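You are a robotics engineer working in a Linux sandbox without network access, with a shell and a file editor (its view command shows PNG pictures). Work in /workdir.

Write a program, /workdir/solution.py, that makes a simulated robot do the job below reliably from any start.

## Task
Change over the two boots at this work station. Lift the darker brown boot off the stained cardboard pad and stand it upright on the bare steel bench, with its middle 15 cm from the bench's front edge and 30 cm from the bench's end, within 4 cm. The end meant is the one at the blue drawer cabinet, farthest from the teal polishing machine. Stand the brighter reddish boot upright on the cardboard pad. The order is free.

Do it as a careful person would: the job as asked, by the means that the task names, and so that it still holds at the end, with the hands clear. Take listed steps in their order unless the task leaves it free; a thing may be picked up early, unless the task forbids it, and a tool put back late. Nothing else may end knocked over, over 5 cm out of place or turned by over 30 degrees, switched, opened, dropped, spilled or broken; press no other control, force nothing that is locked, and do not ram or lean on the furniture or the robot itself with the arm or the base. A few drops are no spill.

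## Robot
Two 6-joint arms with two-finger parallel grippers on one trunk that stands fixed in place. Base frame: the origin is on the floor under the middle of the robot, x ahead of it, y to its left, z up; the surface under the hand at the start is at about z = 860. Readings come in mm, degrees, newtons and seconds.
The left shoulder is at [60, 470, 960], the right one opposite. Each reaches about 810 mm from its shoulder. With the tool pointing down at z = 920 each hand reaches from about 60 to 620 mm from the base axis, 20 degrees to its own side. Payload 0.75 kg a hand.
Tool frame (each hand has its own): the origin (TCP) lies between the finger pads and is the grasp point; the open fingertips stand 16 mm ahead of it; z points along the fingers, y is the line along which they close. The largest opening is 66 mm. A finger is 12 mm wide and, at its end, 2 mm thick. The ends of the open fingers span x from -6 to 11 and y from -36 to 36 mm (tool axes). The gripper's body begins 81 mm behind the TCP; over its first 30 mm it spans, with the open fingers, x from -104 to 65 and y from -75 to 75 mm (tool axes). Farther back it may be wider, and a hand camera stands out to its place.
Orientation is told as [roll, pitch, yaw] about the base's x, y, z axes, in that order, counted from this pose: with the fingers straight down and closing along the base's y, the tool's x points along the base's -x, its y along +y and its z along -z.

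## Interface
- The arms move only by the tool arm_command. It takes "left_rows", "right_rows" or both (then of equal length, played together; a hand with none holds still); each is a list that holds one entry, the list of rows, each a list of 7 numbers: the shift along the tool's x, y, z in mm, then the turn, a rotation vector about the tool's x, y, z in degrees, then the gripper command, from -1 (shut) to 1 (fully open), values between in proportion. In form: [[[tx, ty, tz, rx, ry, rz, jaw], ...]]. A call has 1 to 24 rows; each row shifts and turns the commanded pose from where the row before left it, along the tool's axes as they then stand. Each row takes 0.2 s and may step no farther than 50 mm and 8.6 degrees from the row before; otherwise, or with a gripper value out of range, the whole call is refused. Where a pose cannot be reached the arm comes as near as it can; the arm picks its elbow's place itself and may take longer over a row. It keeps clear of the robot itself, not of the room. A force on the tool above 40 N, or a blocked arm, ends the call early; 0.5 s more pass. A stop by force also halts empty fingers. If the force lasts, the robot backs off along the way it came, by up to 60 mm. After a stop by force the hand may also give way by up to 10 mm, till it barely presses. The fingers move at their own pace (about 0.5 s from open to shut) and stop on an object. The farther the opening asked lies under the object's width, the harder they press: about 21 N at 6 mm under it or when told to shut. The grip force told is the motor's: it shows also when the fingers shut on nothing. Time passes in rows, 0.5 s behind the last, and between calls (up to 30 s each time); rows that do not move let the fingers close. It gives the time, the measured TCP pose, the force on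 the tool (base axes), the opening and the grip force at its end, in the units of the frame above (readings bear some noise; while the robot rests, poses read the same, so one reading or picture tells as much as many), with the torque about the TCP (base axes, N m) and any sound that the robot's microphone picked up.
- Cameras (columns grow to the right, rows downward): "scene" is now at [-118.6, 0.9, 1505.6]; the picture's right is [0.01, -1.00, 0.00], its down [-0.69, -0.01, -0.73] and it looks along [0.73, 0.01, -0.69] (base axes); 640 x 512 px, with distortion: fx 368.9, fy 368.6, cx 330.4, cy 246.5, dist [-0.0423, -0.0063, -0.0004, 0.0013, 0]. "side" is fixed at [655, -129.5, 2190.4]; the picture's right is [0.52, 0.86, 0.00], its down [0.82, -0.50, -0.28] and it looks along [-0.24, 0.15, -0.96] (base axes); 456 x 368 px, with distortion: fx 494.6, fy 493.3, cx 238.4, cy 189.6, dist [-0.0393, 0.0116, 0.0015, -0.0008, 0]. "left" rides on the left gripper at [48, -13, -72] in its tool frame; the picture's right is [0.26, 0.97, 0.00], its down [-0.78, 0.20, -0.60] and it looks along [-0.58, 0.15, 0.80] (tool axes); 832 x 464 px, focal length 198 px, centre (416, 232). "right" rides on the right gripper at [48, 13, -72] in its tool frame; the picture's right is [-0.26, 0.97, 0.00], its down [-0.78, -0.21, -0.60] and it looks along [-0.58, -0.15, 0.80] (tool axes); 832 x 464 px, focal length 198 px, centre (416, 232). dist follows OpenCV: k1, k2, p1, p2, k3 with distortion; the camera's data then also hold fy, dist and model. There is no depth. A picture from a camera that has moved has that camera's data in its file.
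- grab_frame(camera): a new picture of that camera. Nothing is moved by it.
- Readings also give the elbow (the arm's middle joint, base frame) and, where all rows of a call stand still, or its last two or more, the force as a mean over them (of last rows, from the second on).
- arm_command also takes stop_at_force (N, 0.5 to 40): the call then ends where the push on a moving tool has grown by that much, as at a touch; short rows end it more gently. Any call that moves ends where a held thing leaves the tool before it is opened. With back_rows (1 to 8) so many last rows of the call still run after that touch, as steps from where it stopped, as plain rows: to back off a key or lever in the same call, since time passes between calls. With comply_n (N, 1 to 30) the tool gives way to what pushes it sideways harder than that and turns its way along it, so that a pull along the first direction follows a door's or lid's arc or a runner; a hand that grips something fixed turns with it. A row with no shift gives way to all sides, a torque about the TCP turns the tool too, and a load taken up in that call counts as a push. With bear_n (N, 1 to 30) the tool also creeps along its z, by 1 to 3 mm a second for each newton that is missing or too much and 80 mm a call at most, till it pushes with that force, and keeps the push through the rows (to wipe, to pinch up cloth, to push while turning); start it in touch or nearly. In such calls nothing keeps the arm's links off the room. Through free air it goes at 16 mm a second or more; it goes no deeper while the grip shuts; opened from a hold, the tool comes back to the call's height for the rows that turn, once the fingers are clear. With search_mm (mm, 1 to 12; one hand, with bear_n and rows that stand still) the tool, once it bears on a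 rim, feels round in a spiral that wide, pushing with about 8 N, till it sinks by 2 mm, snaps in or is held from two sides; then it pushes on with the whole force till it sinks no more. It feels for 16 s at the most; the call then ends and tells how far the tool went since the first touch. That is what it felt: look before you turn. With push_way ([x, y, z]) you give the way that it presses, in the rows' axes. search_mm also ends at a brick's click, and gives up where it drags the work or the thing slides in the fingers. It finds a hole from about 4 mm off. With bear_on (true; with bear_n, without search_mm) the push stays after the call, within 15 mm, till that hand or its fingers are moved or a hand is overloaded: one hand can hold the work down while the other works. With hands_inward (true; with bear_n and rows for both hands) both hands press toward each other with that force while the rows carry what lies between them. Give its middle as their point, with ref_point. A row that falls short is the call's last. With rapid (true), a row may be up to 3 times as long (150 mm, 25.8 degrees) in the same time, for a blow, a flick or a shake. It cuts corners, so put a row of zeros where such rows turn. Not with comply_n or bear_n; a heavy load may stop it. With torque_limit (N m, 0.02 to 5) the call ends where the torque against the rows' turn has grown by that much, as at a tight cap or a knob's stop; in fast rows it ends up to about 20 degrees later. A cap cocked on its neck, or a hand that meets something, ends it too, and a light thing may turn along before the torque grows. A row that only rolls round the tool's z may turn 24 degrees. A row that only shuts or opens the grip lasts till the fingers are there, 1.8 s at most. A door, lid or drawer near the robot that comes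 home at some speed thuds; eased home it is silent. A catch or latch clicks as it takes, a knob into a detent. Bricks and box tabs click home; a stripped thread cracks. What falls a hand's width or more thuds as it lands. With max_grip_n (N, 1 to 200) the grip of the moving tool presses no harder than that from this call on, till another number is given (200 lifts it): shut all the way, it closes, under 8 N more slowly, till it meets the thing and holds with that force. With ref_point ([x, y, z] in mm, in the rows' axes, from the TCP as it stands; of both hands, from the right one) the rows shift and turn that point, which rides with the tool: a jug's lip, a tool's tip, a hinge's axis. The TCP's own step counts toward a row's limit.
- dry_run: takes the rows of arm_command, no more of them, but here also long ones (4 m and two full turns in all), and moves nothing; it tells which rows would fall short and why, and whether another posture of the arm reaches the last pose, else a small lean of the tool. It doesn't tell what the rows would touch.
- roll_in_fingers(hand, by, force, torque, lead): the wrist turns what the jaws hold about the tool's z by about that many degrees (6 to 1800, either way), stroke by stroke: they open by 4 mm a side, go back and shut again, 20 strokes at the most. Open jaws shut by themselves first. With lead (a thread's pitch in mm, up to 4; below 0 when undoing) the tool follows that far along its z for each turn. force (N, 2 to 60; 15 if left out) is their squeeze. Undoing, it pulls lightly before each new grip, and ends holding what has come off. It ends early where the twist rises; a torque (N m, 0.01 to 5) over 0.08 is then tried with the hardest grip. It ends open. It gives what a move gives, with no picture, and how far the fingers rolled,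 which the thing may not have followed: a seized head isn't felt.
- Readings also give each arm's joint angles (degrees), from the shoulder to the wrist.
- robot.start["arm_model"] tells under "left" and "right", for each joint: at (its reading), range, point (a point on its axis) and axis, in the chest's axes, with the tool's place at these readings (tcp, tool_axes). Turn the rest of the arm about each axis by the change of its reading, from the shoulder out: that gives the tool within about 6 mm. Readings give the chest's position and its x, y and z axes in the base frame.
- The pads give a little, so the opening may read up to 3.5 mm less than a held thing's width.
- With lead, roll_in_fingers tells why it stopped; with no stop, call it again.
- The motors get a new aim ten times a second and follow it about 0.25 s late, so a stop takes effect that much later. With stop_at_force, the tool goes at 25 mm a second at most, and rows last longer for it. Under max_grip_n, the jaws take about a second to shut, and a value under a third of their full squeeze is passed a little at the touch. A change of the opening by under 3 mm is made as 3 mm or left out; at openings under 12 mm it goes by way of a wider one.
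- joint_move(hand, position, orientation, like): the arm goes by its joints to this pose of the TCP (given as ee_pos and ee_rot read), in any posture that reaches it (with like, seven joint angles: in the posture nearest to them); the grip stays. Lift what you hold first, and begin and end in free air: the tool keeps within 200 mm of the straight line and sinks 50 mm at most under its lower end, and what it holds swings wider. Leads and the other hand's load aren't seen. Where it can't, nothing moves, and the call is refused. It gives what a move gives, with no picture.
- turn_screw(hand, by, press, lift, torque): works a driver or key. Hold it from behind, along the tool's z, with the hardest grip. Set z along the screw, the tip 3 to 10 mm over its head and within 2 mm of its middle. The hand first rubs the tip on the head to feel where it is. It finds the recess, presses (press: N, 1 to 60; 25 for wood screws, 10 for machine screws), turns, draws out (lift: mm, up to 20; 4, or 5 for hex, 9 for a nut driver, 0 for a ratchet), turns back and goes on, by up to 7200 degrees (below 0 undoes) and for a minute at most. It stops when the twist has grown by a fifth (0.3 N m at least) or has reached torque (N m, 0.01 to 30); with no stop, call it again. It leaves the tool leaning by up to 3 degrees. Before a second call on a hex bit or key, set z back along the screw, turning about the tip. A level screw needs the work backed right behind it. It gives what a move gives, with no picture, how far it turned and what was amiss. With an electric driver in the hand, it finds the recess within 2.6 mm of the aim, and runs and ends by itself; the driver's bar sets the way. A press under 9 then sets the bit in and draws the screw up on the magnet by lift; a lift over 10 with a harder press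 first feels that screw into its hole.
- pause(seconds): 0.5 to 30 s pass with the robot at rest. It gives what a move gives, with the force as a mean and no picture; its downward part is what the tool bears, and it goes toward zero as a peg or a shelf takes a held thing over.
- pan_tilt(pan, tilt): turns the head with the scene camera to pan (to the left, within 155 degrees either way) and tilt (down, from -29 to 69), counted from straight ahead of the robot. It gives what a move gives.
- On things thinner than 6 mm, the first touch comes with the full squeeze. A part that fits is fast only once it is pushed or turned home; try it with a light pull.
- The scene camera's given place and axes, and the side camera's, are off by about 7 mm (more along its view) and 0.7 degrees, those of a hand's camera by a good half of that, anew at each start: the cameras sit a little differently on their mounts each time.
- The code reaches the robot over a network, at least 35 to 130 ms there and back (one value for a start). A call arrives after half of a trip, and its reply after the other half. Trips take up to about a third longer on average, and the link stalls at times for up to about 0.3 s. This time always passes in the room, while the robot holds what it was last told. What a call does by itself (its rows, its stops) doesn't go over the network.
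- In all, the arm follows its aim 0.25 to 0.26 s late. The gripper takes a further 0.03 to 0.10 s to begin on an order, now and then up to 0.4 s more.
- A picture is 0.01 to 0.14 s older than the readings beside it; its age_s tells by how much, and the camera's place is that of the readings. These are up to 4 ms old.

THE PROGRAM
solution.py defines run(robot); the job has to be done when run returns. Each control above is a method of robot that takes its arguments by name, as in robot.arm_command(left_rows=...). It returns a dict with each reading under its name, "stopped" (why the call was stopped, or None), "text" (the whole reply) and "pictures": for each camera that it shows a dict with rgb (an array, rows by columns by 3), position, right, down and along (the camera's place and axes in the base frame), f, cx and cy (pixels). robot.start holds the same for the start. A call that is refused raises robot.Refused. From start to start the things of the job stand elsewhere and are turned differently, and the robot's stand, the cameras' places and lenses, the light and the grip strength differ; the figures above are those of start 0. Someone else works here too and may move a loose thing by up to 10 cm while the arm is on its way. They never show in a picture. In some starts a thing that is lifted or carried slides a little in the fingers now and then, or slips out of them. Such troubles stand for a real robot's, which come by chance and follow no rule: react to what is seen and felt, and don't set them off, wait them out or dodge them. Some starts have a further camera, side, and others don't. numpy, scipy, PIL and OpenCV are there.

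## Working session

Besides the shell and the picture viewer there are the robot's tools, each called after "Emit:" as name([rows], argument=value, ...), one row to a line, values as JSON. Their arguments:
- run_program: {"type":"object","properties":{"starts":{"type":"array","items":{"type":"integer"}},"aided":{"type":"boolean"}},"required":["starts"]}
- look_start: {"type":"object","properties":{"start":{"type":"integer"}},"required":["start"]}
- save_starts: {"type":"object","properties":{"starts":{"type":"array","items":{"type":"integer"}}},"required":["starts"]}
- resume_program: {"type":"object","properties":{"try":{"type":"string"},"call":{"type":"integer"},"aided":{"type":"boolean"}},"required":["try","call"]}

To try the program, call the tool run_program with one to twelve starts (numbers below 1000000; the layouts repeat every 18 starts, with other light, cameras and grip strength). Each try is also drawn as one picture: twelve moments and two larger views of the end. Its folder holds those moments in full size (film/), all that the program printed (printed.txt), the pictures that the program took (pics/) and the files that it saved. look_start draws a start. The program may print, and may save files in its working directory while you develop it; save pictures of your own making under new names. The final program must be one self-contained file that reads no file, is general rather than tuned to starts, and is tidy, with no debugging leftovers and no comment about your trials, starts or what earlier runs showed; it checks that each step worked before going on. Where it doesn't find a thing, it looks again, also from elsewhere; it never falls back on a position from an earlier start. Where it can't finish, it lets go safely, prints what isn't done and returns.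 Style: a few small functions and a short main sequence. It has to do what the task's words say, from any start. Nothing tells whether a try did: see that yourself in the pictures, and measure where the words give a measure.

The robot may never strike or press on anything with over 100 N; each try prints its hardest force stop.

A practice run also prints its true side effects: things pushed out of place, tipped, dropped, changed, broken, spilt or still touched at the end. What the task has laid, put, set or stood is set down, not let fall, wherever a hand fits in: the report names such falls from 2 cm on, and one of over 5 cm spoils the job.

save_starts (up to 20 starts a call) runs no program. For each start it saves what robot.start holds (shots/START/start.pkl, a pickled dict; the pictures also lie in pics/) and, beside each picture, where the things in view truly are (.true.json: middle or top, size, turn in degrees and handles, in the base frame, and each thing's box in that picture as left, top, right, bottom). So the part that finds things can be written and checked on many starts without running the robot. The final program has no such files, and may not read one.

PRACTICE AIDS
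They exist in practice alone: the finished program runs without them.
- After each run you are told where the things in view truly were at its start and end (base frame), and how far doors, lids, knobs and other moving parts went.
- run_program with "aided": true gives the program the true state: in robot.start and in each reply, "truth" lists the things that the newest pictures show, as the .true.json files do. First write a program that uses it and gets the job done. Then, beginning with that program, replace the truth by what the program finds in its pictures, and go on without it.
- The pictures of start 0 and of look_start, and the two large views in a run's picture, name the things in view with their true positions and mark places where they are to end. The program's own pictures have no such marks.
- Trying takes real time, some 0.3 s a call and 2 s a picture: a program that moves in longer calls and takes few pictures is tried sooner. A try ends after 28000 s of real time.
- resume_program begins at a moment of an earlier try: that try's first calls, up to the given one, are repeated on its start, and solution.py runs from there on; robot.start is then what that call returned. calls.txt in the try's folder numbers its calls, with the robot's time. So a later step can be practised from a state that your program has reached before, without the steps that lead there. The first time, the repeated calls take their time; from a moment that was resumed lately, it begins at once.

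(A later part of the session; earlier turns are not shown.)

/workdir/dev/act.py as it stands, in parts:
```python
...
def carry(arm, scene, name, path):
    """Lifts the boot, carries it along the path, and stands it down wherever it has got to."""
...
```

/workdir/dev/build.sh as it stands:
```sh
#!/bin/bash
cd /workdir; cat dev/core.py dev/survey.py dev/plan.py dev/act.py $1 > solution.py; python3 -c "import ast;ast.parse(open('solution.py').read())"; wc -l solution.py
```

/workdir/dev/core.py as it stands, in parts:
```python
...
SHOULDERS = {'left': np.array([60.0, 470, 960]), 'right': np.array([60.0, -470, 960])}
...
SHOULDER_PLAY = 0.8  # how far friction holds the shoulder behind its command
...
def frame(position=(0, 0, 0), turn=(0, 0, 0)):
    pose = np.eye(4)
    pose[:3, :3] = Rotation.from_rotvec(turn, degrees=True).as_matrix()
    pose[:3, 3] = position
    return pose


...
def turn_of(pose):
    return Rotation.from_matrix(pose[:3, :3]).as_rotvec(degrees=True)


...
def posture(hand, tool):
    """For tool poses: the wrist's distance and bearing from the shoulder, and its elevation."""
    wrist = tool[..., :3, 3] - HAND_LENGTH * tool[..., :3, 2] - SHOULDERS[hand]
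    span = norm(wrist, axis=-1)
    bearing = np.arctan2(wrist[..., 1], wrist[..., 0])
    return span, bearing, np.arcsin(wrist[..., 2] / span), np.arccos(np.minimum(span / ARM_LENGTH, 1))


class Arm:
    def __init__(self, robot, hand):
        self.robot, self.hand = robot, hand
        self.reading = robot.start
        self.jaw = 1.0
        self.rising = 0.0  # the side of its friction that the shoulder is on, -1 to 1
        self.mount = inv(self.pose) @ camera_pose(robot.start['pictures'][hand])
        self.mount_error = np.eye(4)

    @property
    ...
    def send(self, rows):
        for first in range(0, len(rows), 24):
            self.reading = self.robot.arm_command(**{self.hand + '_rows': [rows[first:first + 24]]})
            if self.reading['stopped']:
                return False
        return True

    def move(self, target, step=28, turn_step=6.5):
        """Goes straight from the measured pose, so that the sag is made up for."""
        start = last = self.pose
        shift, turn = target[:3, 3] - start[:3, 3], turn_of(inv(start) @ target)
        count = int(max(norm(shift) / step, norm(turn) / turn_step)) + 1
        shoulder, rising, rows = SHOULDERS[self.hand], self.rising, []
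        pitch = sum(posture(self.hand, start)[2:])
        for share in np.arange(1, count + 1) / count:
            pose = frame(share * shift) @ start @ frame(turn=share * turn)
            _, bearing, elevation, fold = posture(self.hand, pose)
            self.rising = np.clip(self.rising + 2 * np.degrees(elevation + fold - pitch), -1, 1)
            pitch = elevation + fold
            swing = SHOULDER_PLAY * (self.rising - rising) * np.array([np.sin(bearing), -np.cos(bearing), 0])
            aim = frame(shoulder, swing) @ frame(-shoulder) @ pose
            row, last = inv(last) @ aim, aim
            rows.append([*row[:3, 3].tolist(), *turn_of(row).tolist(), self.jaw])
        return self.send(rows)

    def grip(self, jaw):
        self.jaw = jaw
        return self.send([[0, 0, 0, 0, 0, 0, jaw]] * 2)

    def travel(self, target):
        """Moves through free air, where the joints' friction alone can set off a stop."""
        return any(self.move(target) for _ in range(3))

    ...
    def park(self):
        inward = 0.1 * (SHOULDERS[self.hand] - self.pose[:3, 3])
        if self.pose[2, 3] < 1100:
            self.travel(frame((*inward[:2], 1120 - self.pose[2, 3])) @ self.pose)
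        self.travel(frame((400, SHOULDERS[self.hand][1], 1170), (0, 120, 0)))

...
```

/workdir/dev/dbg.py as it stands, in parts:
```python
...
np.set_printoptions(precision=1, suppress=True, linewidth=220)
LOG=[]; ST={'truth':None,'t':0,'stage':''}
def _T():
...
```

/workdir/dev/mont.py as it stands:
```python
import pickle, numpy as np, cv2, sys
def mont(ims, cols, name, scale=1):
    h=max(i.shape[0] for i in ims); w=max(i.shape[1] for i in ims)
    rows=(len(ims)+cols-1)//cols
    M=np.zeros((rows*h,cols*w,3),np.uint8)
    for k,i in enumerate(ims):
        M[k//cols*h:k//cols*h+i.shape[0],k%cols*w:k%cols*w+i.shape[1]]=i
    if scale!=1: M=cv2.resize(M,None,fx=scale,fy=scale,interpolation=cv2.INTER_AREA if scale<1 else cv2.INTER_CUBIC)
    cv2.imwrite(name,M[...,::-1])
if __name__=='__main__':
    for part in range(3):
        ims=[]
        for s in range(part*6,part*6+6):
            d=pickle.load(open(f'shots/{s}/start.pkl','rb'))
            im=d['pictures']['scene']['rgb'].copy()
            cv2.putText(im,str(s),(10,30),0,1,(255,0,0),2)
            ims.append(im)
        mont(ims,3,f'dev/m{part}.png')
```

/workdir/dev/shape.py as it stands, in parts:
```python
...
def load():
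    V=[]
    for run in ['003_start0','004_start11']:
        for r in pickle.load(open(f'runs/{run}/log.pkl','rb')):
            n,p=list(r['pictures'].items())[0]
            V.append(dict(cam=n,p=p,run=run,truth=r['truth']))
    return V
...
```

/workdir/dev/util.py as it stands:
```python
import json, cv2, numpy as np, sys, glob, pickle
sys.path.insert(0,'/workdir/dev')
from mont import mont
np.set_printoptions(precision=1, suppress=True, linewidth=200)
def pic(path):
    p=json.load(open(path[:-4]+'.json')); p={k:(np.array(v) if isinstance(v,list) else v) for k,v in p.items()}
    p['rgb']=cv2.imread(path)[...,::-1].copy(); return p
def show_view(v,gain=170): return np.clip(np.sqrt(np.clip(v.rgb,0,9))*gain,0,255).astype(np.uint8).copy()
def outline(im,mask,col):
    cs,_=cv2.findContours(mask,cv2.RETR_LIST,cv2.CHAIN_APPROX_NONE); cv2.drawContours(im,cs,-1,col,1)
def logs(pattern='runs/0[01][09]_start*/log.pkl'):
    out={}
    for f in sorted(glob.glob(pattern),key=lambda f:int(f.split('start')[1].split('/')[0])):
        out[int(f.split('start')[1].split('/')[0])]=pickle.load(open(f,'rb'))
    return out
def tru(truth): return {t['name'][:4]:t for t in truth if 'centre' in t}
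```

```bash
cd /workdir; cat > dev/dig.py <<'EOF'
"""compact digest: one line per leg"""
import sys,re,glob,os
for d in sorted(sum((glob.glob('runs/'+a) for a in sys.argv[1:]),[])):
    f=d+'/log.txt' if os.path.exists(d+'/log.txt') else d+'/printed.txt'
    txt=open(f).read(); print('==',d)
    pad=None
    for leg in txt.split('MOVE ')[1:]:
        L=leg.split('\n'); pl=[l for l in L if l.startswith('  plan')]
        own=[l for l in L[:next((i for i,l in enumerate(L) if l.startswith('SURVEY')),len(L))]]
        pl=[l for l in own if l.startswith('  plan')][-1]
        h=re.search(r"\('(.)\w+', (-?1), (\d+)\).*obst . (\(.*?\)) -> (\(.*?\)) span (.*)",pl).groups()
        car=[l for l in own if l.strip().startswith('carry')]
        lows=[int(re.search(r' f(\d+)\)',l).group(1))-860 for l in car if ' f' in l]
        tl=[int(re.search(r' t(\d+) f',l).group(1)) for l in car if ' f' in l]
        ws=[float(re.search(r' w ([\d.]+)',l).group(1)) for l in own if re.search(r'(carry.*|grip -1) w ',l)]
        sv=[l for l in L if l.startswith('SURVEY')]
        p=re.search(r'stai\((\d+),(\d+)',sv[0]).groups() if sv and 'stai' in sv[0] else ''
        print(L[0][:4],'%s%s/%s'%h[:3],h[3].replace(',860',''),h[4].replace(',860',''),h[5],'| w',ws[:1]+ws[-1:],'low',','.join(map(str,lows)),'t',max(tl,default=''),'stops',sum('STOPPED' in l for l in own),'pad',*p,*[l.split(': ')[1] for l in own if l.startswith('With')])
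EOF
python3 dev/dig.py '013_start2[0157]' 013_start18 013_start32 013_start34; python3 dev/dig.py 013_start19 013_start22 | awk '/==/{n=0} n++<8'
```

```text
== runs/013_start18
dark l-1/45 (580,188 y91) (437,-70 y11) 554 574 574 | w [12.2, 10.9] low 21,33,34,35,37,29,37,27,27,0 t 4 stops 0 pad 587 237
dark r1/25 (435,-67 y5) (443,-142 y-35) 550 550 506 | w [7.1, 5.4] low 16,18,29,32,32,0 t 7 stops 0 pad 587 237
redd l1/25 (345,251 y-93) (586,273 y-93) 396 554 554 | w [9.5, 5.4] low 1,15,16,14,13,13,12,10,10,1 t 13 stops 0 pad 595 222
== runs/013_start20
dark l-1/45 (580,149 y93) (383,-35 y73) 580 581 581 | w [] low  t  stops 0 pad 590 180 a boot has been moved.
dark l-1/45 (582,125 y92) (384,2 y82) 596 596 572 | w [11.2, 11.2] low 29,38,6,4 t 2 stops 1 pad 593 181 the arm was stopped on its way.
dark l-1/45 (576,121 y79) (378,-3 y79) 571 571 567 | w [12.0, 0.0] low 28,35,30,4 t 1 stops 1 pad 593 184 it slipped in the fingers.
dark l-1/35 (511,75 y62) (453,-6 y2) 570 575 575 | w [8.8, 7.2] low 23,27,36,43,42,41,38,2 t 7 stops 0 pad 597 187
dark r1/35 (455,-14 y-10) (452,-192 y-10) 559 559 466 | w [11.2, 0.0] low 26,30,-1 t 2 stops 1 pad 597 187 it slipped in the fingers.
dark r1/25 (461,-37 y-10) (454,-196 y-40) 578 578 486 | w [7.2, 6.4] low 26,38,27,34,34,31,30,-1 t 6 stops 0 pad 597 187
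redd l-1/35 (376,334 y100) (600,218 y90) 394 582 582 | w [9.6, 9.2] low 20,27,29,26,26,27,26,26,28,2 t 4 stops 0 pad 599 189
== runs/013_start21
redd l-1/25 (381,199 y92) (394,320 y92) 490 490 431 | w [9.5, 7.9] low 11,23,24,22,20,21,0 t 8 stops 0 pad 590 180
dark l-1/45 (593,136 y92) (393,-4 y82) 596 596 579 | w [13.3, 7.4] low 5,17,4,-1 t 15 stops 1 pad 591 191 the arm was stopped on its way.
dark l-1/45 (617,142 y92) (377,2 y82) 609 609 570 | w [] low  t  stops 0 pad 589 193 the hand camera does not find it.
dark l-1/45 (616,145 y92) (376,5 y82) 605 605 565 | w [] low  t  stops 0 pad 588 198 the hand camera does not find it.
dark l-1/45 (627,148 y92) (387,-12 y82) 611 611 583 | w [] low  t  stops 0 pad 588 198 the hand camera does not find it.
dark l-1/45 (628,148 y92) (388,-12 y82) 612 612 584 | w [] low  t  stops 0 pad 588 198 the hand camera does not find it.
dark l-1/45 (618,147 y92) (379,-14 y82) 606 606 582 | w [] low  t  stops 0 pad 579 208 the hand does not get to it.
dark l-1/45 (606,150 y87) (386,10 y87) 586 586 576 | w [12.2, 11.5] low 25,31,19,4 t 2 stops 1 pad 579 214 the arm was stopped on its way.
dark l-1/45 (601,140 y76) (381,0 y86) 570 580 580 | w [12.1, 11.5] low 22,28,37,41,39,43,31,38,35,0 t 3 stops 0 pad 579 225
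dark r-1/25 (374,-11 y76) (453,-203 y86) 573 573 483 | w [8.5, 6.3] low 17,11,25,23,22,16,19,0 t 8 stops 0 pad 579 225
dark r-1/15 (469,-202 y85) (450,-200 y85) 521 521 510 | w [5.6, 4.3] low 21,25,32,32,-2 t 5 stops 0 pad 579 225
redd l-1/35 (406,318 y89) (582,266 y89) 403 551 545 | w [10.6, 7.9] low 13,23,23,23,21,24,24,23,3 t 10 stops 0 pad 579 225
== runs/013_start25
dark l-1/45 (631,177 y93) (430,-22 y73) 598 598 587 | w [10.4, 10.4] low 23,36,13,4 t 2 stops 1 pad 645 233 the arm was stopped on its way.
dark l-1/45 (632,172 y79) (453,-28 y69) 580 595 595 | w [11.2, 10.4] low 21,33,33,36,37,37,46,38,-1 t 3 stops 0 pad 649 245
dark l-1/45 (453,-28 y60) (433,-28 y70) 579 588 588 | w [10.4, 10.4] low 17,35,36,35,-1 t 3 stops 0 pad 651 250
dark r-1/35 (445,-34 y64) (507,-156 y84) 593 593 517 | w [9.0, 6.5] low 34,32,0,32,28,27,0 t 9 stops 0 pad 651 250
redd l-1/45 (408,280 y102) (645,282 y92) 416 562 558 | w [12.2, 11.5] low 16,32,40,29,31,32,32,30,27,3 t 2 stops 0 pad 656 248
== runs/013_start27
redd l-1/35 (376,172 y110) (401,294 y90) 510 510 413 | w [] low  t  stops 0 pad 590 180 a boot has been moved.
redd l-1/35 (400,120 y108) (397,298 y88) 557 557 407 | w [10.9, 11.1] low 22,32,34,30,29,31,29,29,0 t 2 stops 0 pad 590 180
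dark l-1/45 (583,121 y92) (385,-2 y82) 599 599 574 | w [11.3, 10.8] low 27,41,12,4 t 1 stops 1 pad 591 181 the arm was stopped on its way.
dark l-1/45 (576,115 y81) (378,-7 y81) 577 577 574 | w [11.5, 11.2] low 27,34,31,32,37,43,42,37,0 t 2 stops 0 pad 590 185
dark r-1/25 (388,-11 y70) (463,-220 y60) 586 586 497 | w [7.8, 7.0] low 24,21,30,30,30,29,27,0 t 5 stops 0 pad 590 185
redd l-1/35 (393,298 y79) (596,206 y89) 394 585 584 | w [9.1, 9.0] low 18,28,30,27,27,27,29,23,3 t 3 stops 0 pad 592 185
== runs/013_start32
dark l-1/45 (583,125 y92) (462,-74 y22) 596 596 586 | w [11.0, 10.3] low 26,33,10,4 t 1 stops 1 pad 593 183 the arm was stopped on its way.
dark l-1/45 (587,127 y84) (446,-72 y24) 583 588 576 | w [11.0, 11.0] low 23,35,29,36,52,38,13,2 t 3 stops 1 pad 595 190 the arm was stopped on its way.
dark l-1/45 (495,-44 y27) (454,-84 y17) 584 590 590 | w [11.7, 11.0] low 20,31,38,36,-2 t 3 stops 0 pad 599 188
dark r1/25 (454,-82 y10) (442,-194 y-40) 557 557 480 | w [6.2, 6.2] low 27,30,34,33,33,-2 t 5 stops 0 pad 601 190
redd l-1/35 (393,192 y78) (602,216 y88) 451 581 581 | w [10.1, 9.9] low 16,29,33,27,29,27,28,26,3 t 3 stops 0 pad 602 191
== runs/013_start34
dark l-1/45 (580,178 y93) (460,-62 y3) 562 588 588 | w [11.5, 11.1] low 27,30,33,40,35,38,37,34,29,29,-1 t 2 stops 0 pad 589 232
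dark r1/25 (463,-64 y-10) (455,-154 y-10) 563 563 509 | w [8.9, 0.0] low 13,17,24,32,0 t 4 stops 1 pad 589 232 it slipped in the fingers.
dark r1/15 (452,-131 y-10) (450,-157 y-20) 546 546 531 | w [5.9, 4.1] low 17,25,26,29,-1 t 8 stops 0 pad 589 232
redd l-1/35 (365,237 y81) (584,263 y91) 415 554 550 | w [11.1, 8.9] low 22,31,26,25,26,25,24,25,23,3 t 6 stops 0 pad 589 232
== runs/013_start19
dark l-1/45 (635,181 y93) (498,-40 y13) 599 599 589 | w [12.5, 12.3] low 25,38,6,3 t 3 stops 1 pad 643 231 the arm was stopped on its way.
dark l-1/45 (630,176 y80) (452,-25 y70) 578 594 594 | w [] low  t  stops 0 pad 643 231 a boot has been moved.
redd l-1/25 (444,193 y90) (443,363 y90) 525 525 443 | w [8.6, 8.4] low 24,27,35,30,30,31,30,30,0 t 3 stops 0 pad 643 231
dark l-1/45 (627,177 y80) (429,35 y90) 574 577 577 | w [12.0, 11.8] low 21,29,31,42,40,38,40,42,36,36,0 t 2 stops 0 pad 643 240
dark r-1/45 (418,46 y79) (498,-128 y99) 606 606 487 | w [12.7, 12.2] low 19,30,2,0 t 2 stops 2 pad 643 240 the arm was stopped on its way.
dark l-1/45 (433,36 y73) (433,16 y83) 543 580 580 | w [12.0, 11.8] low 17,27,33,45,35,0 t 2 stops 0 pad 643 240
dark r-1/45 (423,25 y74) (500,-129 y94) 602 602 492 | w [10.6, 9.7] low 31,0,-1 t 2 stops 1 pad 643 240 the arm was stopped on its way.
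== runs/013_start22
redd l-1/25 (408,231 y96) (447,363 y86) 489 489 442 | w [8.6, 8.3] low 20,27,31,27,28,29,28,0 t 3 stops 0 pad 640 230
dark l-1/45 (630,179 y92) (412,-3 y82) 595 595 584 | w [11.4, 11.4] low 25,32,17,4 t 1 stops 1 pad 643 233 the arm was stopped on its way.
dark l-1/45 (624,176 y81) (426,-26 y71) 576 586 586 | w [12.2, 12.0] low 25,34,34,39,44,36,39,37,-1 t 2 stops 0 pad 642 242
dark l-1/45 (429,-27 y59) (429,-7 y79) 565 587 587 | w [11.8, 11.4] low 15,27,39,35,0 t 3 stops 0 pad 643 241
dark r-1/45 (430,5 y70) (497,-147 y90) 597 597 484 | w [11.2, 10.8] low 26,-2,0 t 2 stops 1 pad 643 241 the arm was stopped on its way.
dark l-1/45 (431,-7 y66) (431,-7 y76) 563 582 582 | w [12.0, 9.0] low 20,30,35,25,-1 t 8 stops 0 pad 643 241
dark r-1/45 (439,-6 y70) (497,-148 y80) 592 592 497 | w [11.3, 7.7] low 27,-3,-1 t 9 stops 1 pad 643 241 the arm was stopped on its way.
```

```bash
cd /workdir; for s in 20 21 25 27 32; do echo == $s; grep -m1 -B5 -A2 "STOPPED" runs/013_start$s/printed.txt | grep -v "  see" | cut -c1-175; done; head -c 1500 runs/013_start20/calls.txt; grep -n "STOPPED" runs/013_start19/printed.txt | cut -c1-110 | head -30
```

```text
== 20
    take t48 [ 579.7  116.2 1030.4] err [ 2.9  1.  -1.7] [ 0.2 -0.2  0.3] span 580 w 66.0 dark(578,129,963 y90 t0 f864)
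    grip -1 w 11.2 F 30 [ 576.6  112.7 1031.1] dark(577,130,962 y79 t0 f864)
    carry t51 [ 575.1  113.3 1056.3] err [-1.5  0.6 -9.8] [0.3 1.  0.2] span 591 w 11.2 dark(574,130,988 y79 t1 f889)
    carry t52 [ 576.4  112.1 1065. ] err [-0.2 -0.6 -1.1] [ 0.2  0.5 -0.2] span 594 w 11.2 dark(576,128,996 y79 t0 f898)
   !! STOPPED stopped in row 3 (left hand): the force on the tool passed its limit at 40 N (the readings are from after the stop); the commanded pose is now the measured one
    carry t53 [ 573.8  110.1 1035.8] err [ 41.1  -4.6 -30.3] [ 2.7  2.  17. ] span 585 w 11.2 dark(572,128,968 y76 t2 f866)
    carry t54 [ 575.1  109.  1031.2] err [ 1.3 -1.1 10.1] [-0.5 -1.1  0.4] span 582 w 11.2 dark(575,126,963 y77 t1 f864)
== 21
    take t69 [ 587.9  124.3 1026.9] err [ 0.7 -0.4 -0.9] [-0.2 -0.4  0.2] span 580 w 64.8 dark(579,129,962 y90 t0 f864)
    grip -1 w 13.3 F 24 [ 588.6  125.7 1026. ] dark(580,136,962 y81 t0 f864)
    carry t72 [ 586.6  126.5 1042.2] err [ -2.    0.8 -18.8] [ 1.1  1.9 -0.1] span 590 w 7.2 dark(589,133,977 y95 t14 f865)
    carry t73 [ 589.   125.1 1055.6] err [ 0.4 -0.6 -5.4] [ 0.2  0.7 -0. ] span 593 w 7.2 dark(593,131,991 y95 t15 f877)
   !! STOPPED stopped in row 3 (left hand): the force on the tool passed its limit at 40 N (the readings are from after the stop); the commanded pose is now the measured one
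    carry t74 [ 589.3  122.8 1037.9] err [  4.1  -4.9 -23.1] [ 1.8  1.6 16.3] span 586 w 7.2 dark(592,130,973 y91 t14 f864)
    carry t75 [ 587.9  117.4 1035.2] err [-1.4 -5.4 19.2] [-0.7 -1.8 -0.2] span 581 w 7.4 dark(592,126,971 y91 t15 f859)
== 25
    take t28 [ 629.1  170.5 1029.4] err [0.5 0.6 0.8] [-0.2 -0.1 -0.1] span 576 w 65.9 dark(629,179,962 y90 t0 f864)
    grip -1 w 10.4 F 33 [ 629.6  170.4 1029.6] dark(629,182,962 y79 t0 f864)
    carry t31 [ 628.8  170.3 1049.7] err [ -0.8  -0.1 -14.9] [0.7 1.4 0.2] span 588 w 10.4 dark(628,183,983 y80 t1 f883)
    carry t32 [ 629.9  169.8 1063.1] err [ 0.3 -0.6 -1.5] [0.1 0.3 0.2] span 591 w 10.4 dark(630,182,996 y80 t0 f896)
   !! STOPPED stopped in row 3 (left hand): the force on the tool passed its limit at 40 N (the readings are from after the stop); the commanded pose is now the measured one
    carry t34 [ 628.7  162.9 1040.4] err [ 21.6  31.6 -24.2] [ 1.1  2.  16.9] span 586 w 10.4 dark(627,175,973 y77 t2 f873)
    carry t35 [ 629.5  162.5 1029.9] err [ 0.8 -0.4 10.3] [-0.1 -1.1  0. ] span 580 w 10.4 dark(629,175,963 y77 t0 f864)
== 27
    take t86 [ 577.   113.2 1032.5] err [ 0.8  0.8 -0.3] [-0.6 -0.3  0.1] span 574 w 65.9 dark(578,129,962 y89 t0 f864)
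    grip -1 w 11.3 F 27 [ 575.5  112.9 1033.8] dark(576,133,963 y81 t0 f864)
    carry t89 [ 574.4  114.3 1058.1] err [ -1.1   1.4 -10.7] [0.5 1.1 0.4] span 586 w 11.3 dark(573,134,987 y81 t1 f887)
    carry t90 [ 576.2  112.4 1072.6] err [ 0.7 -0.5  3.8] [-0.4 -0.   0. ] span 589 w 11.3 dark(577,130,1001 y81 t1 f901)
   !! STOPPED stopped in row 3 (left hand): the force on the tool passed its limit at 40 N (the readings are from after the stop); the commanded pose is now the measured one
    carry t91 [ 572.5  108.2 1043.3] err [ 38.9  12.8 -25.5] [ 1.8  1.6 17. ] span 580 w 11.1 dark(572,128,972 y79 t1 f872)
    carry t93 [ 572.3  106.4 1033.9] err [-0.2 -1.8 10.1] [-0.6 -0.8 -0. ] span 574 w 10.8 dark(573,127,963 y79 t0 f864)
== 32
    take t31 [ 581.6  119.6 1028.7] err [0.1 1.1 1.5] [-0.2 -0.1  0.1] span 576 w 66.0 dark(579,129,962 y90 t0 f864)
    grip -1 w 11.0 F 29 [ 581.7  118.7 1029.6] dark(579,133,962 y84 t0 f864)
    carry t34 [ 580.7  118.6 1053.1] err [ -1.   -0.1 -11.5] [0.4 1.2 0.3] span 589 w 10.6 dark(577,133,986 y85 t0 f886)
    carry t35 [ 582.   117.5 1061.1] err [ 0.3 -1.2 -3.5] [-0.2  0.3  0.2] span 590 w 10.6 dark(579,131,994 y85 t1 f893)
   !! STOPPED stopped in row 3 (left hand): the force on the tool passed its limit at 40 N (the readings are from after the stop); the commanded pose is now the measured one
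    carry t36 [ 586.6  118.7 1037.5] err [-13.1 -20.8 -27.1] [ 1.7  1.9 16.9] span 584 w 10.6 dark(583,134,971 y82 t1 f870)
    carry t37 [ 587.3  117.8 1029.4] err [ 0.7 -0.9  9.8] [-0.4 -1.1  0.2] span 579 w 10.3 dark(584,133,962 y82 t0 f864)
1 1.2 s arm_command
2 3.8 s arm_command
3 3.9 s grab_frame
4 5.2 s arm_command
5 8.8 s arm_command
6 8.9 s grab_frame
7 10.2 s pan_tilt
8 10.3 s grab_frame
9 22.2 s arm_command
10 22.3 s grab_frame
11 25.6 s arm_command
12 26.7 s pan_tilt
13 26.8 s grab_frame
14 34.5 s arm_command
15 34.6 s grab_frame
16 34.7 s grab_frame
17 39.6 s arm_command
18 39.7 s grab_frame
19 39.8 s grab_frame
20 43.5 s arm_command
21 43.6 s grab_frame
22 43.7 s grab_frame
23 45.4 s arm_command
24 45.5 s grab_frame
25 45.6 s grab_frame
26 46.5 s arm_command
27 46.6 s grab_frame
28 46.8 s grab_frame
29 47.6 s arm_command
30 47.7 s grab_frame
31 47.9 s grab_frame
32 49.3 s arm_command
33 49.4 s grab_frame
34 50.8 s arm_command
35 50.9 s grab_frame
36 51.8 s arm_command
37 51.9 s grab_frame
38 52.0 s grab_frame
39 53.0 s arm_command
40 53.1 s grab_frame
41 54.2 s arm_command
42 54.3 s grab_frame
43 55.8 s arm_command
44 57.2 s arm_command
45 58.5 s arm_command
46 59.7 s arm_command
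47 62.9 s arm_command
48 64.0 s pan_tilt
49 64.1 s grab_frame
50 71.4 s arm_command
51 71.5 s grab_frame
52 71.6 s grab_frame
53 75.7 s arm_command
54 75.8 s grab_frame
55 75.9 s grab_frame
56 78.9 s arm_command
57 79.0 s grab_frame
58 79.1 s grab_frame
59 80.8 s arm_command
60 80.9 s grab_frame
61 81.0 s grab_frame
62 81.9 s arm_command
63 82.0 s grab_frame
64 82.1 s grab_frame
65 83.1 s arm_command
66 83.2 s grab_frame
67 83.5 s grab_frame
68 85.0 s arm_command
69 85.0 s grab_frame
70 86.3 s arm_command
71 86.4 s grab_frame
20:   !! STOPPED stopped in row 3 (left hand): the force on the tool passed its limit at 40 N (the readings ar
112:   !! STOPPED stopped in row 3 (right hand): the force on the tool passed its limit at 40 N (the readings 
119:   !! STOPPED stopped in row 2 (right hand): the force on the tool passed its limit at 40 N (the readings 
162:   !! STOPPED stopped in row 3 (right hand): the force on the tool passed its limit at 40 N (the readings 
183:   !! STOPPED stopped in row 1 (right hand): the force on the tool passed its limit at 40 N (the readings 
185:   !! STOPPED stopped in row 3 (right hand): the force on the tool passed its limit at 40 N (the readings 
211:   !! STOPPED stopped in row 3 (right hand): the force on the tool passed its limit at 40 N (the readings 
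261:   !! STOPPED stopped in row 3 (right hand): the force on the tool passed its limit at 40 N (the readings 
274:   !! STOPPED stopped in row 4 (right hand): the force on the tool passed its limit at 40 N (the readings 
275:   !! STOPPED stopped in row 1 (right hand): the force on the tool passed its limit at 40 N (the readings 
287:   !! STOPPED stopped in row 3 (right hand): the force on the tool passed its limit at 40 N (the readings 
313:   !! STOPPED stopped in row 3 (right hand): the force on the tool passed its limit at 40 N (the readings 
321:   !! STOPPED stopped in row 2 (right hand): the force on the tool passed its limit at 40 N (the readings 
332:   !! STOPPED stopped in row 5 (right hand): the force on the tool passed its limit at 40 N (the readings 
347:   !! STOPPED stopped in row 5 (right hand): the force on the tool passed its limit at 40 N (the readings 
351:   !! STOPPED stopped in row 1 (right hand): the force on the tool passed its limit at 40 N (the readings 
362:   !! STOPPED stopped in row 5 (right hand): the force on the tool passed its limit at 40 N (the readings 
378:   !! STOPPED stopped in row 5 (right hand): the force on the tool passed its limit at 40 N (the readings 
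385:   !! STOPPED stopped in row 17 (right hand): the arm was blocked; the commanded pose is now the measured 
405:   !! STOPPED stopped in row 3 (right hand): the arm was blocked; the commanded pose is now the measured o
425:   !! STOPPED stopped in row 3 (right hand): the force on the tool passed its limit at 40 N (the readings 
435:   !! STOPPED stopped in row 17 (right hand): the arm was blocked; the commanded pose is now the measured 
```

```bash
cd /workdir; cat > dev/t22.py <<'EOF'
import re,glob
for f in sorted(glob.glob('runs/01[13]*/printed.txt')):
    last={}; act=None
    for l in open(f):
        if l.startswith('MOVE'): act=l[5:9]
        for n,x,y,yaw in re.findall(r'(dark|redd)\((\d+),(-?\d+),\d+ y(-?\d+)',l):
            p=(int(x),int(y),int(yaw)); held='carry' in l
            if n in last and not held and max(abs(p[0]-last[n][0]),abs(p[1]-last[n][1]))>28: print(f[5:16],n,last[n],'->',p,'active',act,l.split()[0])
            last[n]=p
EOF
python3 dev/t22.py; for f in runs/0{09,10}*/printed.txt; do grep -o "dark[^;]*" $f | head -1 >/dev/null; done; python3 - <<'EOF'
import sys; sys.path.insert(0,'/workdir/dev')
from util import *
for s,L in logs().items():
    T=tru([l for l in L if l[0]=='end'][0][2])
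    t0=tru(json.load(open('shots/%d/pics/000_scene.true.json'%s))) if 0 else None
    print(s,T['dark']['centre'][:2],T['dark']['yaw'],end=' | ')
EOF
```

```text
011_start18 dark (444, -70, -9) -> (438, -147, -5) active dark let_go
011_start21 redd (398, 304, 90) -> (406, 393, 90) active redd let_go
011_start24 dark (454, -83, 6) -> (441, -133, 9) active dark let_go
013_start19 redd (405, 247, 90) -> (440, 189, 91) active dark bared
013_start20 redd (384, 253, 102) -> (376, 299, 101) active dark bared
013_start20 redd (376, 299, 101) -> (370, 336, 100) active dark SURVEY
013_start24 redd (372, 278, 78) -> (400, 195, 73) active redd bared
013_start27 redd (366, 185, 110) -> (394, 127, 109) active redd bared
013_start28 dark (449, -102, 20) -> (502, -163, 23) active dark SURVEY
013_start30 redd (389, 264, 76) -> (378, 225, 77) active dark bared
18 [579.0, 179.0] 90.0 | 19 [629.0, 179.0] 90.0 | 20 [579.0, 129.0] 90.0 | 21 [579.0, 129.0] 90.0 | 22 [629.0, 179.0] 90.0 | 23 [579.0, 129.0] 90.0 | 24 [579.0, 179.0] 90.0 | 25 [629.0, 179.0] 90.0 | 26 [579.0, 129.0] 90.0 | 27 [579.0, 129.0] 90.0 | 28 [579.0, 179.0] 90.0 | 29 [579.0, 129.0] 90.0 | 30 [579.0, 179.0] 90.0 | 31 [579.0, 129.0] 90.0 | 32 [579.0, 129.0] 90.0 | 33 [579.0, 129.0] 90.0 | 34 [579.0, 179.0] 90.0 | 35 [579.0, 129.0] 90.0 | 
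```

```bash
cd /workdir; python3 - <<'EOF'
s=open('dev/core.py').read()
old=s[s.index("    def move(self, target"):s.index("    def grip(self")]
new='''    def move(self, target, step=28, turn_step=6.5):
        """Goes straight from the measured pose, so that the sag is made up for."""
        last = self.pose
        shoulder, rising, rows = SHOULDERS[self.hand], self.rising, []
        pitch = sum(posture(self.hand, last)[2:])
        for pose in waypoints(self.hand, last, target, step, turn_step):
            _, bearing, elevation, fold = posture(self.hand, pose)
            self.rising = np.clip(self.rising + 2 * np.degrees(elevation + fold - pitch), -1, 1)
            pitch = elevation + fold
            swing = SHOULDER_PLAY * (self.rising - rising) * np.array([np.sin(bearing), -np.cos(bearing), 0])
            aim = frame(shoulder, swing) @ frame(-shoulder) @ pose
            row, last = inv(last) @ aim, aim
            rows.append([*row[:3, 3].tolist(), *turn_of(row).tolist(), self.jaw])
        return self.send(rows)

'''
s=s.replace(old,new)
s=s.replace('''class Arm:
''','''FOLD_STEP = [9]
def waypoints(hand, start, target, step, turn_step):
    """Poses on the straight way, closer together where the nearly straight elbow has to fold."""
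    shift, turn = target[:3, 3] - start[:3, 3], turn_of(inv(start) @ target)

    def posed(shares):
        return np.array([frame(share * shift) @ start @ frame(turn=share * turn) for share in shares])

    shares = np.linspace(0, 1, 41)
    span, _, _, fold = posture(hand, posed(shares))
    folding = np.degrees(np.diff(fold)) * (span[1:] > 570) / FOLD_STEP[0]
    rows = np.cumsum([0, *np.maximum(folding, max(norm(shift) / step, norm(turn) / turn_step, 1) / 40)])
    return posed(np.interp(np.linspace(0, rows[-1], int(rows[-1]) + 2)[1:], rows, shares))


class Arm:
''')
open('dev/core.py','w').write(s)
s=open('dev/dbg.py').read()
s=s.replace("LOG=[]; ST=","""import builtins
_F=open('log.txt','w')
def print(*a,**k):
    builtins.print(*a,**k,file=_F,flush=True)
    if str(a[0]).startswith(('With','Not done')): builtins.print(*a)
LOG=[]; ST=""")
open('dev/dbg.py','w').write(s)
EOF
cat > dev/e8.py <<'EOF'

np.set_printoptions(precision=0, suppress=True, linewidth=220)
def run(robot):
    L,R=Arm(robot,'left'),Arm(robot,'right')
    L.park(); R.park(); a=R; sh=SHOULDERS['right']
    def at(S,yaw=0):
        T=frame((0,0,0),(0,0,yaw))@frame(turn=(0,135,0)); z=1075+141-960; r=np.sqrt(S*S-z*z); b=np.radians(42)
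        return frame(sh+(r*np.cos(b),r*np.sin(b),z)+200*T[:3,2])@T
    for S in (588,595,601):
        out=[]
        for fs in (9,1.0,0.5,0.25,0.12):
            FOLD_STEP[0]=0.2
            a.travel(frame((0,0,30))@at(540)); a.move(frame((0,0,-25))@at(S),step=12); a.move(at(S),step=12); a.move(at(S),step=12)
            s0=posture('right',a.pose)[0]; f0=norm(a.reading['right_wrist_force']); FOLD_STEP[0]=fs
            ok=a.move(at(S-14,6),step=12,turn_step=4)
            out.append('%.2f: s%.0f>%.0f f%.0f>%.0f %s'%(fs,s0,posture('right',a.pose)[0],f0,norm(a.reading['right_wrist_force']),'ok' if ok else 'STOP'))
        print(S,' | '.join(out))
    FOLD_STEP[0]=0.2; a.park()
EOF
dev/build.sh dev/e8.py
```

```text
748 solution.py
```

Emit:
run_program(starts=[19,22,20,27], aided=true)

```text
start 19: the program ran to its end; ended at 206 s after 106 calls; force stops 46, the hardest at 40 N; side effects: none; picture: runs/014_start19/film.png
truly, at the start (base frame, mm): dark right boot middle [629.0, 179.0, 962.0], turned 90.0 degrees; reddish left boot middle [405.0, 247.0, 959.0], turned 90.0 degrees; stained cardboard pad middle [640.0, 230.0, 862.0], turned 90.0 degrees
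truly, at the end (base frame, mm): dark right boot middle [629.0, 179.0, 962.0], turned 90.0 degrees; reddish left boot middle [405.0, 247.0, 959.0], turned 90.0 degrees; stained cardboard pad middle [640.0, 230.0, 862.0], turned 90.0 degrees; inspection ticket middle [790.0, -110.0, 860.0], turned -87.0 degrees; inspection ticket middle [790.0, -220.0, 860.0], turned -89.0 degrees; inspection ticket middle [790.0, 0.0, 860.0], turned -89.0 degrees; desiccant sachet middle [911.0, -279.0, 870.0]; sachet tray middle [940.0, -220.0, 880.0], turned 90.0 degrees; desiccant sachet middle [969.0, -159.0, 870.0]; desiccant sachet middle [969.0, -219.0, 870.0]; rubber stamp middle [900.0, 150.0, 899.0], turned -95.0 degrees; desiccant sachet middle [969.0, -279.0, 870.0]
588 9.00: s590>575 f4>36 ok | 1.00: s589>586 f23>35 STOP | 0.50: s589>587 f30>22 STOP | 0.25: s590>573 f5>33 ok | 0.12: s589>586 f23>25 STOP
595 9.00: s596>589 f38>33 STOP | 1.00: s597>595 f3>37 STOP | 0.50: s594>592 f20>32 STOP | 0.25: s596>595 f37>20 STOP | 0.12: s595>594 f27>6 STOP
601 9.00: s601>589 f34>39 ok | 1.00: s602>594 f10>36 STOP | 0.50: s601>596 f40>20 STOP | 0.25: s602>599 f34>8 STOP | 0.12: s602>599 f21>33 STOP

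start 22: the program ran to its end; ended at 240 s after 106 calls; force stops 26, the hardest at 40 N; side effects: none; picture: runs/014_start22/film.png
truly, at the start (base frame, mm): dark right boot middle [629.0, 179.0, 962.0], turned 90.0 degrees; reddish left boot middle [406.0, 232.0, 959.0], turned 97.0 degrees; stained cardboard pad middle [640.0, 230.0, 862.0], turned 90.0 degrees
truly, at the end (base frame, mm): dark right boot middle [629.0, 179.0, 962.0], turned 90.0 degrees; reddish left boot middle [406.0, 232.0, 959.0], turned 97.0 degrees; stained cardboard pad middle [640.0, 230.0, 862.0], turned 90.0 degrees
588 9.00: s589>575 f13>34 ok | 1.00: s587>576 f24>34 ok | 0.50: s589>574 f3>35 ok | 0.25: s589>575 f36>35 ok | 0.12: s590>574 f7>35 ok
595 9.00: s595>595 f39>36 STOP | 1.00: s596>593 f36>36 STOP | 0.50: s595>590 f33>30 STOP | 0.25: s595>594 f28>16 STOP | 0.12: s595>594 f6>16 STOP
601 9.00: s603>587 f30>38 ok | 1.00: s603>586 f19>38 ok | 0.50: s603>594 f36>22 STOP | 0.25: s601>599 f26>21 STOP | 0.12: s600>599 f19>23 STOP

start 20: the program ran to its end; ended at 221 s after 91 calls; force stops 0; side effects: none; picture: runs/014_start20/film.png
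truly, at the start (base frame, mm): dark right boot middle [579.0, 129.0, 962.0], turned 90.0 degrees; finishing bench top top [642.0, 700.0, 860.0], turned -90.0 degrees; reddish left boot middle [384.0, 253.0, 959.0], turned 102.0 degrees; stained cardboard pad middle [590.0, 180.0, 862.0], turned 90.0 degrees
truly, at the end (base frame, mm): dark right boot middle [579.0, 129.0, 962.0], turned 90.0 degrees; finishing bench top top [642.0, 700.0, 860.0], turned -90.0 degrees; reddish left boot middle [384.0, 253.0, 959.0], turned 102.0 degrees; stained cardboard pad middle [590.0, 180.0, 862.0], turned 90.0 degrees
588 9.00: s589>574 f22>31 ok | 1.00: s589>575 f8>30 ok | 0.50: s589>574 f28>32 ok | 0.25: s589>573 f6>32 ok | 0.12: s588>574 f18>33 ok
595 9.00: s596>581 f37>32 ok | 1.00: s595>583 f6>34 ok | 0.50: s596>580 f29>34 ok | 0.25: s596>581 f17>34 ok | 0.12: s596>579 f22>24 ok
601 9.00: s601>586 f34>33 ok | 1.00: s602>587 f29>37 ok | 0.50: s602>586 f11>34 ok | 0.25: s603>585 f32>36 ok | 0.12: s602>589 f16>7 ok

start 27: the program ran to its end; ended at 224 s after 91 calls; force stops 0; side effects: none; picture: runs/014_start27/film.png
truly, at the start (base frame, mm): dark right boot middle [579.0, 129.0, 962.0], turned 90.0 degrees; reddish left boot middle [366.0, 185.0, 959.0], turned 110.0 degrees; stained cardboard pad middle [590.0, 180.0, 862.0], turned 90.0 degrees
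truly, at the end (base frame, mm): dark right boot middle [579.0, 129.0, 962.0], turned 90.0 degrees; reddish left boot middle [366.0, 185.0, 959.0], turned 110.0 degrees; stained cardboard pad middle [590.0, 180.0, 862.0], turned 90.0 degrees
588 9.00: s588>576 f5>33 ok | 1.00: s588>576 f31>28 ok | 0.50: s587>575 f38>34 ok | 0.25: s588>577 f4>34 ok | 0.12: s589>574 f7>18 ok
595 9.00: s594>580 f40>31 ok | 1.00: s596>581 f30>35 ok | 0.50: s596>580 f23>36 ok | 0.25: s596>581 f24>36 ok | 0.12: s595>580 f14>30 ok
601 9.00: s600>587 f31>31 ok | 1.00: s600>586 f10>37 ok | 0.50: s600>587 f16>38 ok | 0.25: s602>586 f27>37 ok | 0.12: s600>589 f21>7 ok
```

```bash
cd /workdir; sed -n 368,388p runs/013_start19/printed.txt | grep -v "  see" | cut -c1-150; cat > dev/t23.py <<'EOF'
import re,glob,sys,os,numpy as np
rows=[]
for d in sorted(sum((glob.glob('runs/'+a) for a in sys.argv[1:]),[])):
    f=d+'/log.txt' if os.path.exists(d+'/log.txt') else d+'/printed.txt'
    for leg in open(f).read().split('MOVE ')[1:]:
        if 'grip -1' not in leg: continue
        pre,post=leg.split('grip -1',1)
        h=re.findall(r"plan \('(.)\w+', (-?1), (\d+)\)",pre)[-1]; side=int(h[1])
        tcp=np.array(re.findall(r'tcp in boot \[(.*?)\]',pre)[-1].split(),float)+(-8,0,157)
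        ypr=np.array(re.findall(r'ypr \[(.*?)\]',pre)[-1].split(),float)
        sh=float(re.findall(r'see ([\d.]+)',pre)[-1])
        T=lambda l:[int(v) for v in re.search(r'\((-?\d+),(-?\d+),(\d+) y(-?\d+) t(\d+) f(\d+)',l).groups()]
        t0=T([l for l in pre.split('\n') if 'take t' in l][-1]); L=post.split('\n'); t1=T(L[0])
        w,F=map(float,re.search(r'w ([\d.]+) F (\d+)',L[0]).groups())
        car=[l for l in L if 'carry t' in l and float(re.search(r' w ([\d.]+)',l).group(1))>1][:-1]
        if not car: continue
        z0=float(re.search(r'\[(.*?)\]',L[0]).group(1).split()[2])-t1[2]
        sl=[float(re.search(r'\[(.*?)\]',l).group(1).split()[2])-T(l)[2]-z0 for l in car]
        a=np.radians(t0[3]); sx=(t1[0]-t0[0])*np.cos(a)+(t1[1]-t0[1])*np.sin(a)
        rows.append((int(h[2]),'%s %s %s%+d tcp %.0f %.0f %.0f r%.0f sh%.1f w%.0f F%.0f push %.0f tw %d | t %s sl %.0f'%(d[-2:],leg[0],h[0],side,tcp[0],tcp[1]*side,tcp[2],ypr[2]*side,sh,w,F,sx,(t1[3]-t0[3])*side,'/'.join(str(T(l)[4]) for l in (car[0],car[-1])),max(sl))))
rows.sort(key=lambda r:r[0])
for t in (15,25,35,45,55):
    R=[r[1] for r in rows if r[0]==t]
    if R: print('tilt',t); print('\n'.join(R[:30]))
EOF
python3 dev/t23.py '013_start[13]*' '013_start2[014578]'
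```

```text
    let_go t576 [ 441.5   20.8 1079.6] err [-1.6 -1.2  7.6] [ 1.7 -0.6 -0. ] span 606 w 65.9 dark(441,10,958 y70 t0 f860)
    let_go t578 [ 401.3  -33.  1138.6] err [-2.1 -4.7 18.6] [ 1.9 -0.6 -0. ] span 572 w 65.9 dark(441,10,958 y70 t0 f860)
SURVEY t582 bench (349,-445,860 y0) pad (293,672,0 y90) [436. 220.] {'dark': '(89,452,0 y71)', 'reddish': '(94,791,0 y82)'} | true dark(441,10,958 y70
MOVE dark Goal(place=(150, 300), yaw=None, on_pad=False)
  plan ('right', -1, 45) cost 95 obst 1 (434,8,860 y71) -> (496,-144,860 y81) span 599 599 498
  plan ('right', -1, 45) cost 987 obst 1 (441,38,860 y71) -> (503,-113,860 y91) span 627 627 507
  plan ('right', -1, 45) cost 555 obst 1 (444,27,860 y71) -> (506,-124,860 y91) span 619 619 502
   !! STOPPED stopped in row 5 (right hand): the force on the tool passed its limit at 40 N (the readings are from after the stop); the commanded pose
    take t600 [ 442.1   21.2 1033. ] err [ 1.   1.3 -3.4] [ 0.4  0.2 -0.3] span 593 w 65.9 dark(441,10,958 y70 t0 f860)
With the dark boot: the fingers met something.
    let_go t601 [ 441.9   21.  1055. ] err [ -0.2  -0.2 -17. ] [-1.5  0.7  0.2] span 605 w 65.9 dark(441,10,958 y70 t0 f860)
    let_go t602 [ 441.3   20.8 1035.7] err [ -0.8  -0.4 -36.3] [-3.9  2.1 -0.3] span 606 w 65.9 dark(441,10,958 y70 t0 f860)
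    let_go t604 [ 441.    19.9 1085.8] err [-1.1 -1.3 13.8] [ 2.1 -1.1  0.1] span 606 w 65.9 dark(441,10,958 y70 t0 f860)
    let_go t605 [ 425.7    0.4 1112.4] err [22.8 29.5 -7.6] [-0.5  1.2 -1.4] span 603 w 65.9 dark(441,10,958 y70 t0 f860)
   !! STOPPED stopped in row 17 (right hand): the arm was blocked; the commanded pose is now the measured one
    let_go t609 [ 425.4    0.5 1110.2] err [ 25.4 470.5 -59.8] [ 16.   13.8 -15.4] span 603 w 65.9 dark(441,10,958 y70 t0 f860)
    let_go t610 [ 425.4    0.6 1110.1] err [ 25.4 470.6 -59.9] [ 15.9  13.8 -15.4] span 604 w 65.9 dark(441,10,958 y70 t0 f860)
SURVEY t611 bench (352,-446,860 y1) pad (297,671,0 y89) [436. 218.] {'dark': '(90,453,0 y70)', 'reddish': '(98,792,0 y81)'} | true dark(441,10,958 y70
tilt 15
21 d r-1 tcp -9 3 148 r-2 sh0.5 w6 F25 push 0 tw 4 | t 3/5 sl 0
24 d r-1 tcp -9 3 147 r-0 sh0.6 w5 F31 push -1 tw 4 | t 1/1 sl 0
30 d r+1 tcp -8 3 147 r-1 sh0.6 w5 F20 push -1 tw 9 | t 1/0 sl 0
34 d r+1 tcp -8 5 149 r-0 sh0.6 w6 F32 push 0 tw 0 | t 3/3 sl 1
tilt 25
18 d r+1 tcp -9 1 148 r4 sh0.6 w7 F32 push 1 tw 3 | t 5/6 sl 1
18 r l+1 tcp -7 1 153 r-3 sh0.7 w10 F33 push 3 tw 7 | t 13/13 sl 2
19 r l-1 tcp -6 2 150 r3 sh0.6 w9 F30 push 2 tw 7 | t 1/3 sl 1
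20 d r+1 tcp -8 2 152 r3 sh0.6 w7 F30 push 1 tw -2 | t 3/4 sl 3
21 r l-1 tcp -6 0 153 r3 sh0.5 w10 F25 push 4 tw 6 | t 5/8 sl 0
21 d r-1 tcp -7 2 150 r-2 sh0.6 w8 F25 push 0 tw 4 | t 8/8 sl 2
27 d r-1 tcp -10 4 149 r1 sh0.6 w8 F27 push -2 tw 6 | t 4/4 sl 0
28 d r+1 tcp -12 2 155 r2 sh0.5 w8 F21 push -2 tw 1 | t 0/1 sl 32
30 r l-1 tcp -6 3 153 r4 sh0.7 w8 F20 push 1 tw 4 | t 1/3 sl 0
32 d r+1 tcp -8 2 152 r5 sh0.6 w6 F29 push 4 tw -3 | t 2/5 sl 0
34 d r+1 tcp -9 3 152 r1 sh0.6 w9 F32 push 0 tw 5 | t 4/3 sl 1
tilt 35
20 d l-1 tcp -7 1 159 r3 sh0.8 w9 F29 push 4 tw 11 | t 1/6 sl -1
20 d r+1 tcp -4 0 157 r1 sh0.5 w11 F30 push 3 tw 4 | t 1/1 sl 1
20 r l-1 tcp -9 1 161 r4 sh0.6 w10 F30 push 3 tw 3 | t 1/3 sl 1
21 r l-1 tcp -7 -1 162 r2 sh0.8 w11 F25 push 4 tw 5 | t 7/9 sl 0
24 r l-1 tcp -8 -1 161 r-1 sh0.5 w11 F31 push 4 tw 6 | t 0/2 sl -0
25 d r-1 tcp -7 0 159 r3 sh0.6 w9 F33 push 3 tw 7 | t 1/8 sl 10
27 r l-1 tcp -7 5 157 r3 sh0.6 w11 F27 push 3 tw 7 | t 1/2 sl 3
27 r l-1 tcp -8 1 161 r4 sh0.6 w9 F27 push 3 tw 5 | t 1/2 sl 2
28 r l-1 tcp -8 1 158 r-1 sh0.7 w11 F21 push 4 tw 5 | t 6/6 sl 5
32 r l-1 tcp -12 1 161 r4 sh0.7 w10 F29 push -1 tw 6 | t 1/3 sl 0
34 r l-1 tcp -6 -1 158 r2 sh0.8 w11 F32 push 5 tw 5 | t 1/6 sl 1
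tilt 45
18 d l-1 tcp -14 -4 168 r-3 sh0.5 w12 F34 push 6 tw 10 | t 0/1 sl 8
19 d l-1 tcp -6 2 163 r0 sh0.7 w12 F30 push 2 tw 10 | t 1/3 sl -0
19 d l-1 tcp -6 -0 166 r1 sh0.8 w12 F30 push 5 tw 10 | t 1/1 sl 1
19 d r-1 tcp -8 2 166 r-2 sh0.6 w13 F30 push 4 tw 10 | t 1/2 sl 2
19 d l-1 tcp -5 2 166 r0 sh0.6 w12 F30 push 3 tw 9 | t 2/1 sl 0
19 d r-1 tcp -10 -0 164 r-2 sh0.6 w11 F30 push 2 tw 7 | t 0/2 sl 1
19 d r-1 tcp -4 -2 167 r-2 sh0.7 w11 F30 push 7 tw 7 | t 2/3 sl 2
19 d r-1 tcp -10 2 164 r-1 sh0.6 w11 F30 push 3 tw 7 | t 1/2 sl 1
19 d l-1 tcp -5 2 163 r0 sh0.7 w12 F30 push 1 tw 10 | t 1/2 sl 1
19 d r-1 tcp -8 1 167 r-2 sh0.5 w12 F30 push 5 tw 7 | t 1/3 sl 2
19 d r-1 tcp -8 1 163 r-1 sh0.6 w12 F30 push 4 tw 6 | t 1/2 sl 1
19 d r-1 tcp -8 -0 169 r-2 sh0.6 w10 F30 push 1 tw 8 | t 1/1 sl 2
19 d r-1 tcp -6 -1 175 r-3 sh0.3 w5 F30 push 20 tw 9 | t 0/0 sl 1
20 d l-1 tcp -7 3 163 r3 sh0.7 w11 F30 push 1 tw 11 | t 1/2 sl -0
20 d l-1 tcp -7 2 164 r3 sh0.6 w12 F30 push 3 tw 11 | t 1/0 sl 0
21 d l-1 tcp -8 -1 165 r-0 sh0.6 w13 F24 push 7 tw 9 | t 14/14 sl 1
21 d l-1 tcp -8 -2 168 r0 sh0.6 w12 F25 push 5 tw 9 | t 0/0 sl -0
21 d l-1 tcp -8 -3 169 r-0 sh0.6 w12 F25 push 6 tw 10 | t 0/0 sl 4
24 d l-1 tcp -12 -3 168 r-4 sh0.6 w11 F31 push -1 tw 12 | t 1/0 sl 1
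25 d l-1 tcp -8 -1 166 r0 sh0.6 w10 F33 push 3 tw 11 | t 1/2 sl -0
25 d l-1 tcp -7 -1 166 r-0 sh0.6 w11 F33 push 5 tw 10 | t 1/2 sl 1
25 d l-1 tcp -8 0 166 r2 sh0.6 w10 F32 push 2 tw 8 | t 1/2 sl 1
25 r l-1 tcp -7 -1 165 r1 sh0.5 w12 F34 push 5 tw 6 | t 2/1 sl 3
27 d l-1 tcp -7 1 164 r4 sh0.7 w11 F27 push 4 tw 8 | t 1/1 sl 1
27 d l-1 tcp -8 2 163 r4 sh0.7 w12 F27 push -0 tw 10 | t 1/1 sl 1
28 d l-1 tcp -9 1 166 r-0 sh0.7 w12 F21 push 4 tw 10 | t 11/9 sl 10
30 d l-1 tcp -7 1 165 r3 sh0.8 w11 F20 push 2 tw 12 | t 1/12 sl -0
32 d l-1 tcp -7 -0 166 r1 sh0.5 w11 F29 push 4 tw 6 | t 0/1 sl -0
32 d l-1 tcp -8 0 166 r2 sh0.6 w11 F28 push 3 tw 11 | t 1/1 sl 0
32 d l-1 tcp -9 -0 168 r0 sh0.6 w12 F29 push 0 tw 8 | t 0/2 sl 1
```

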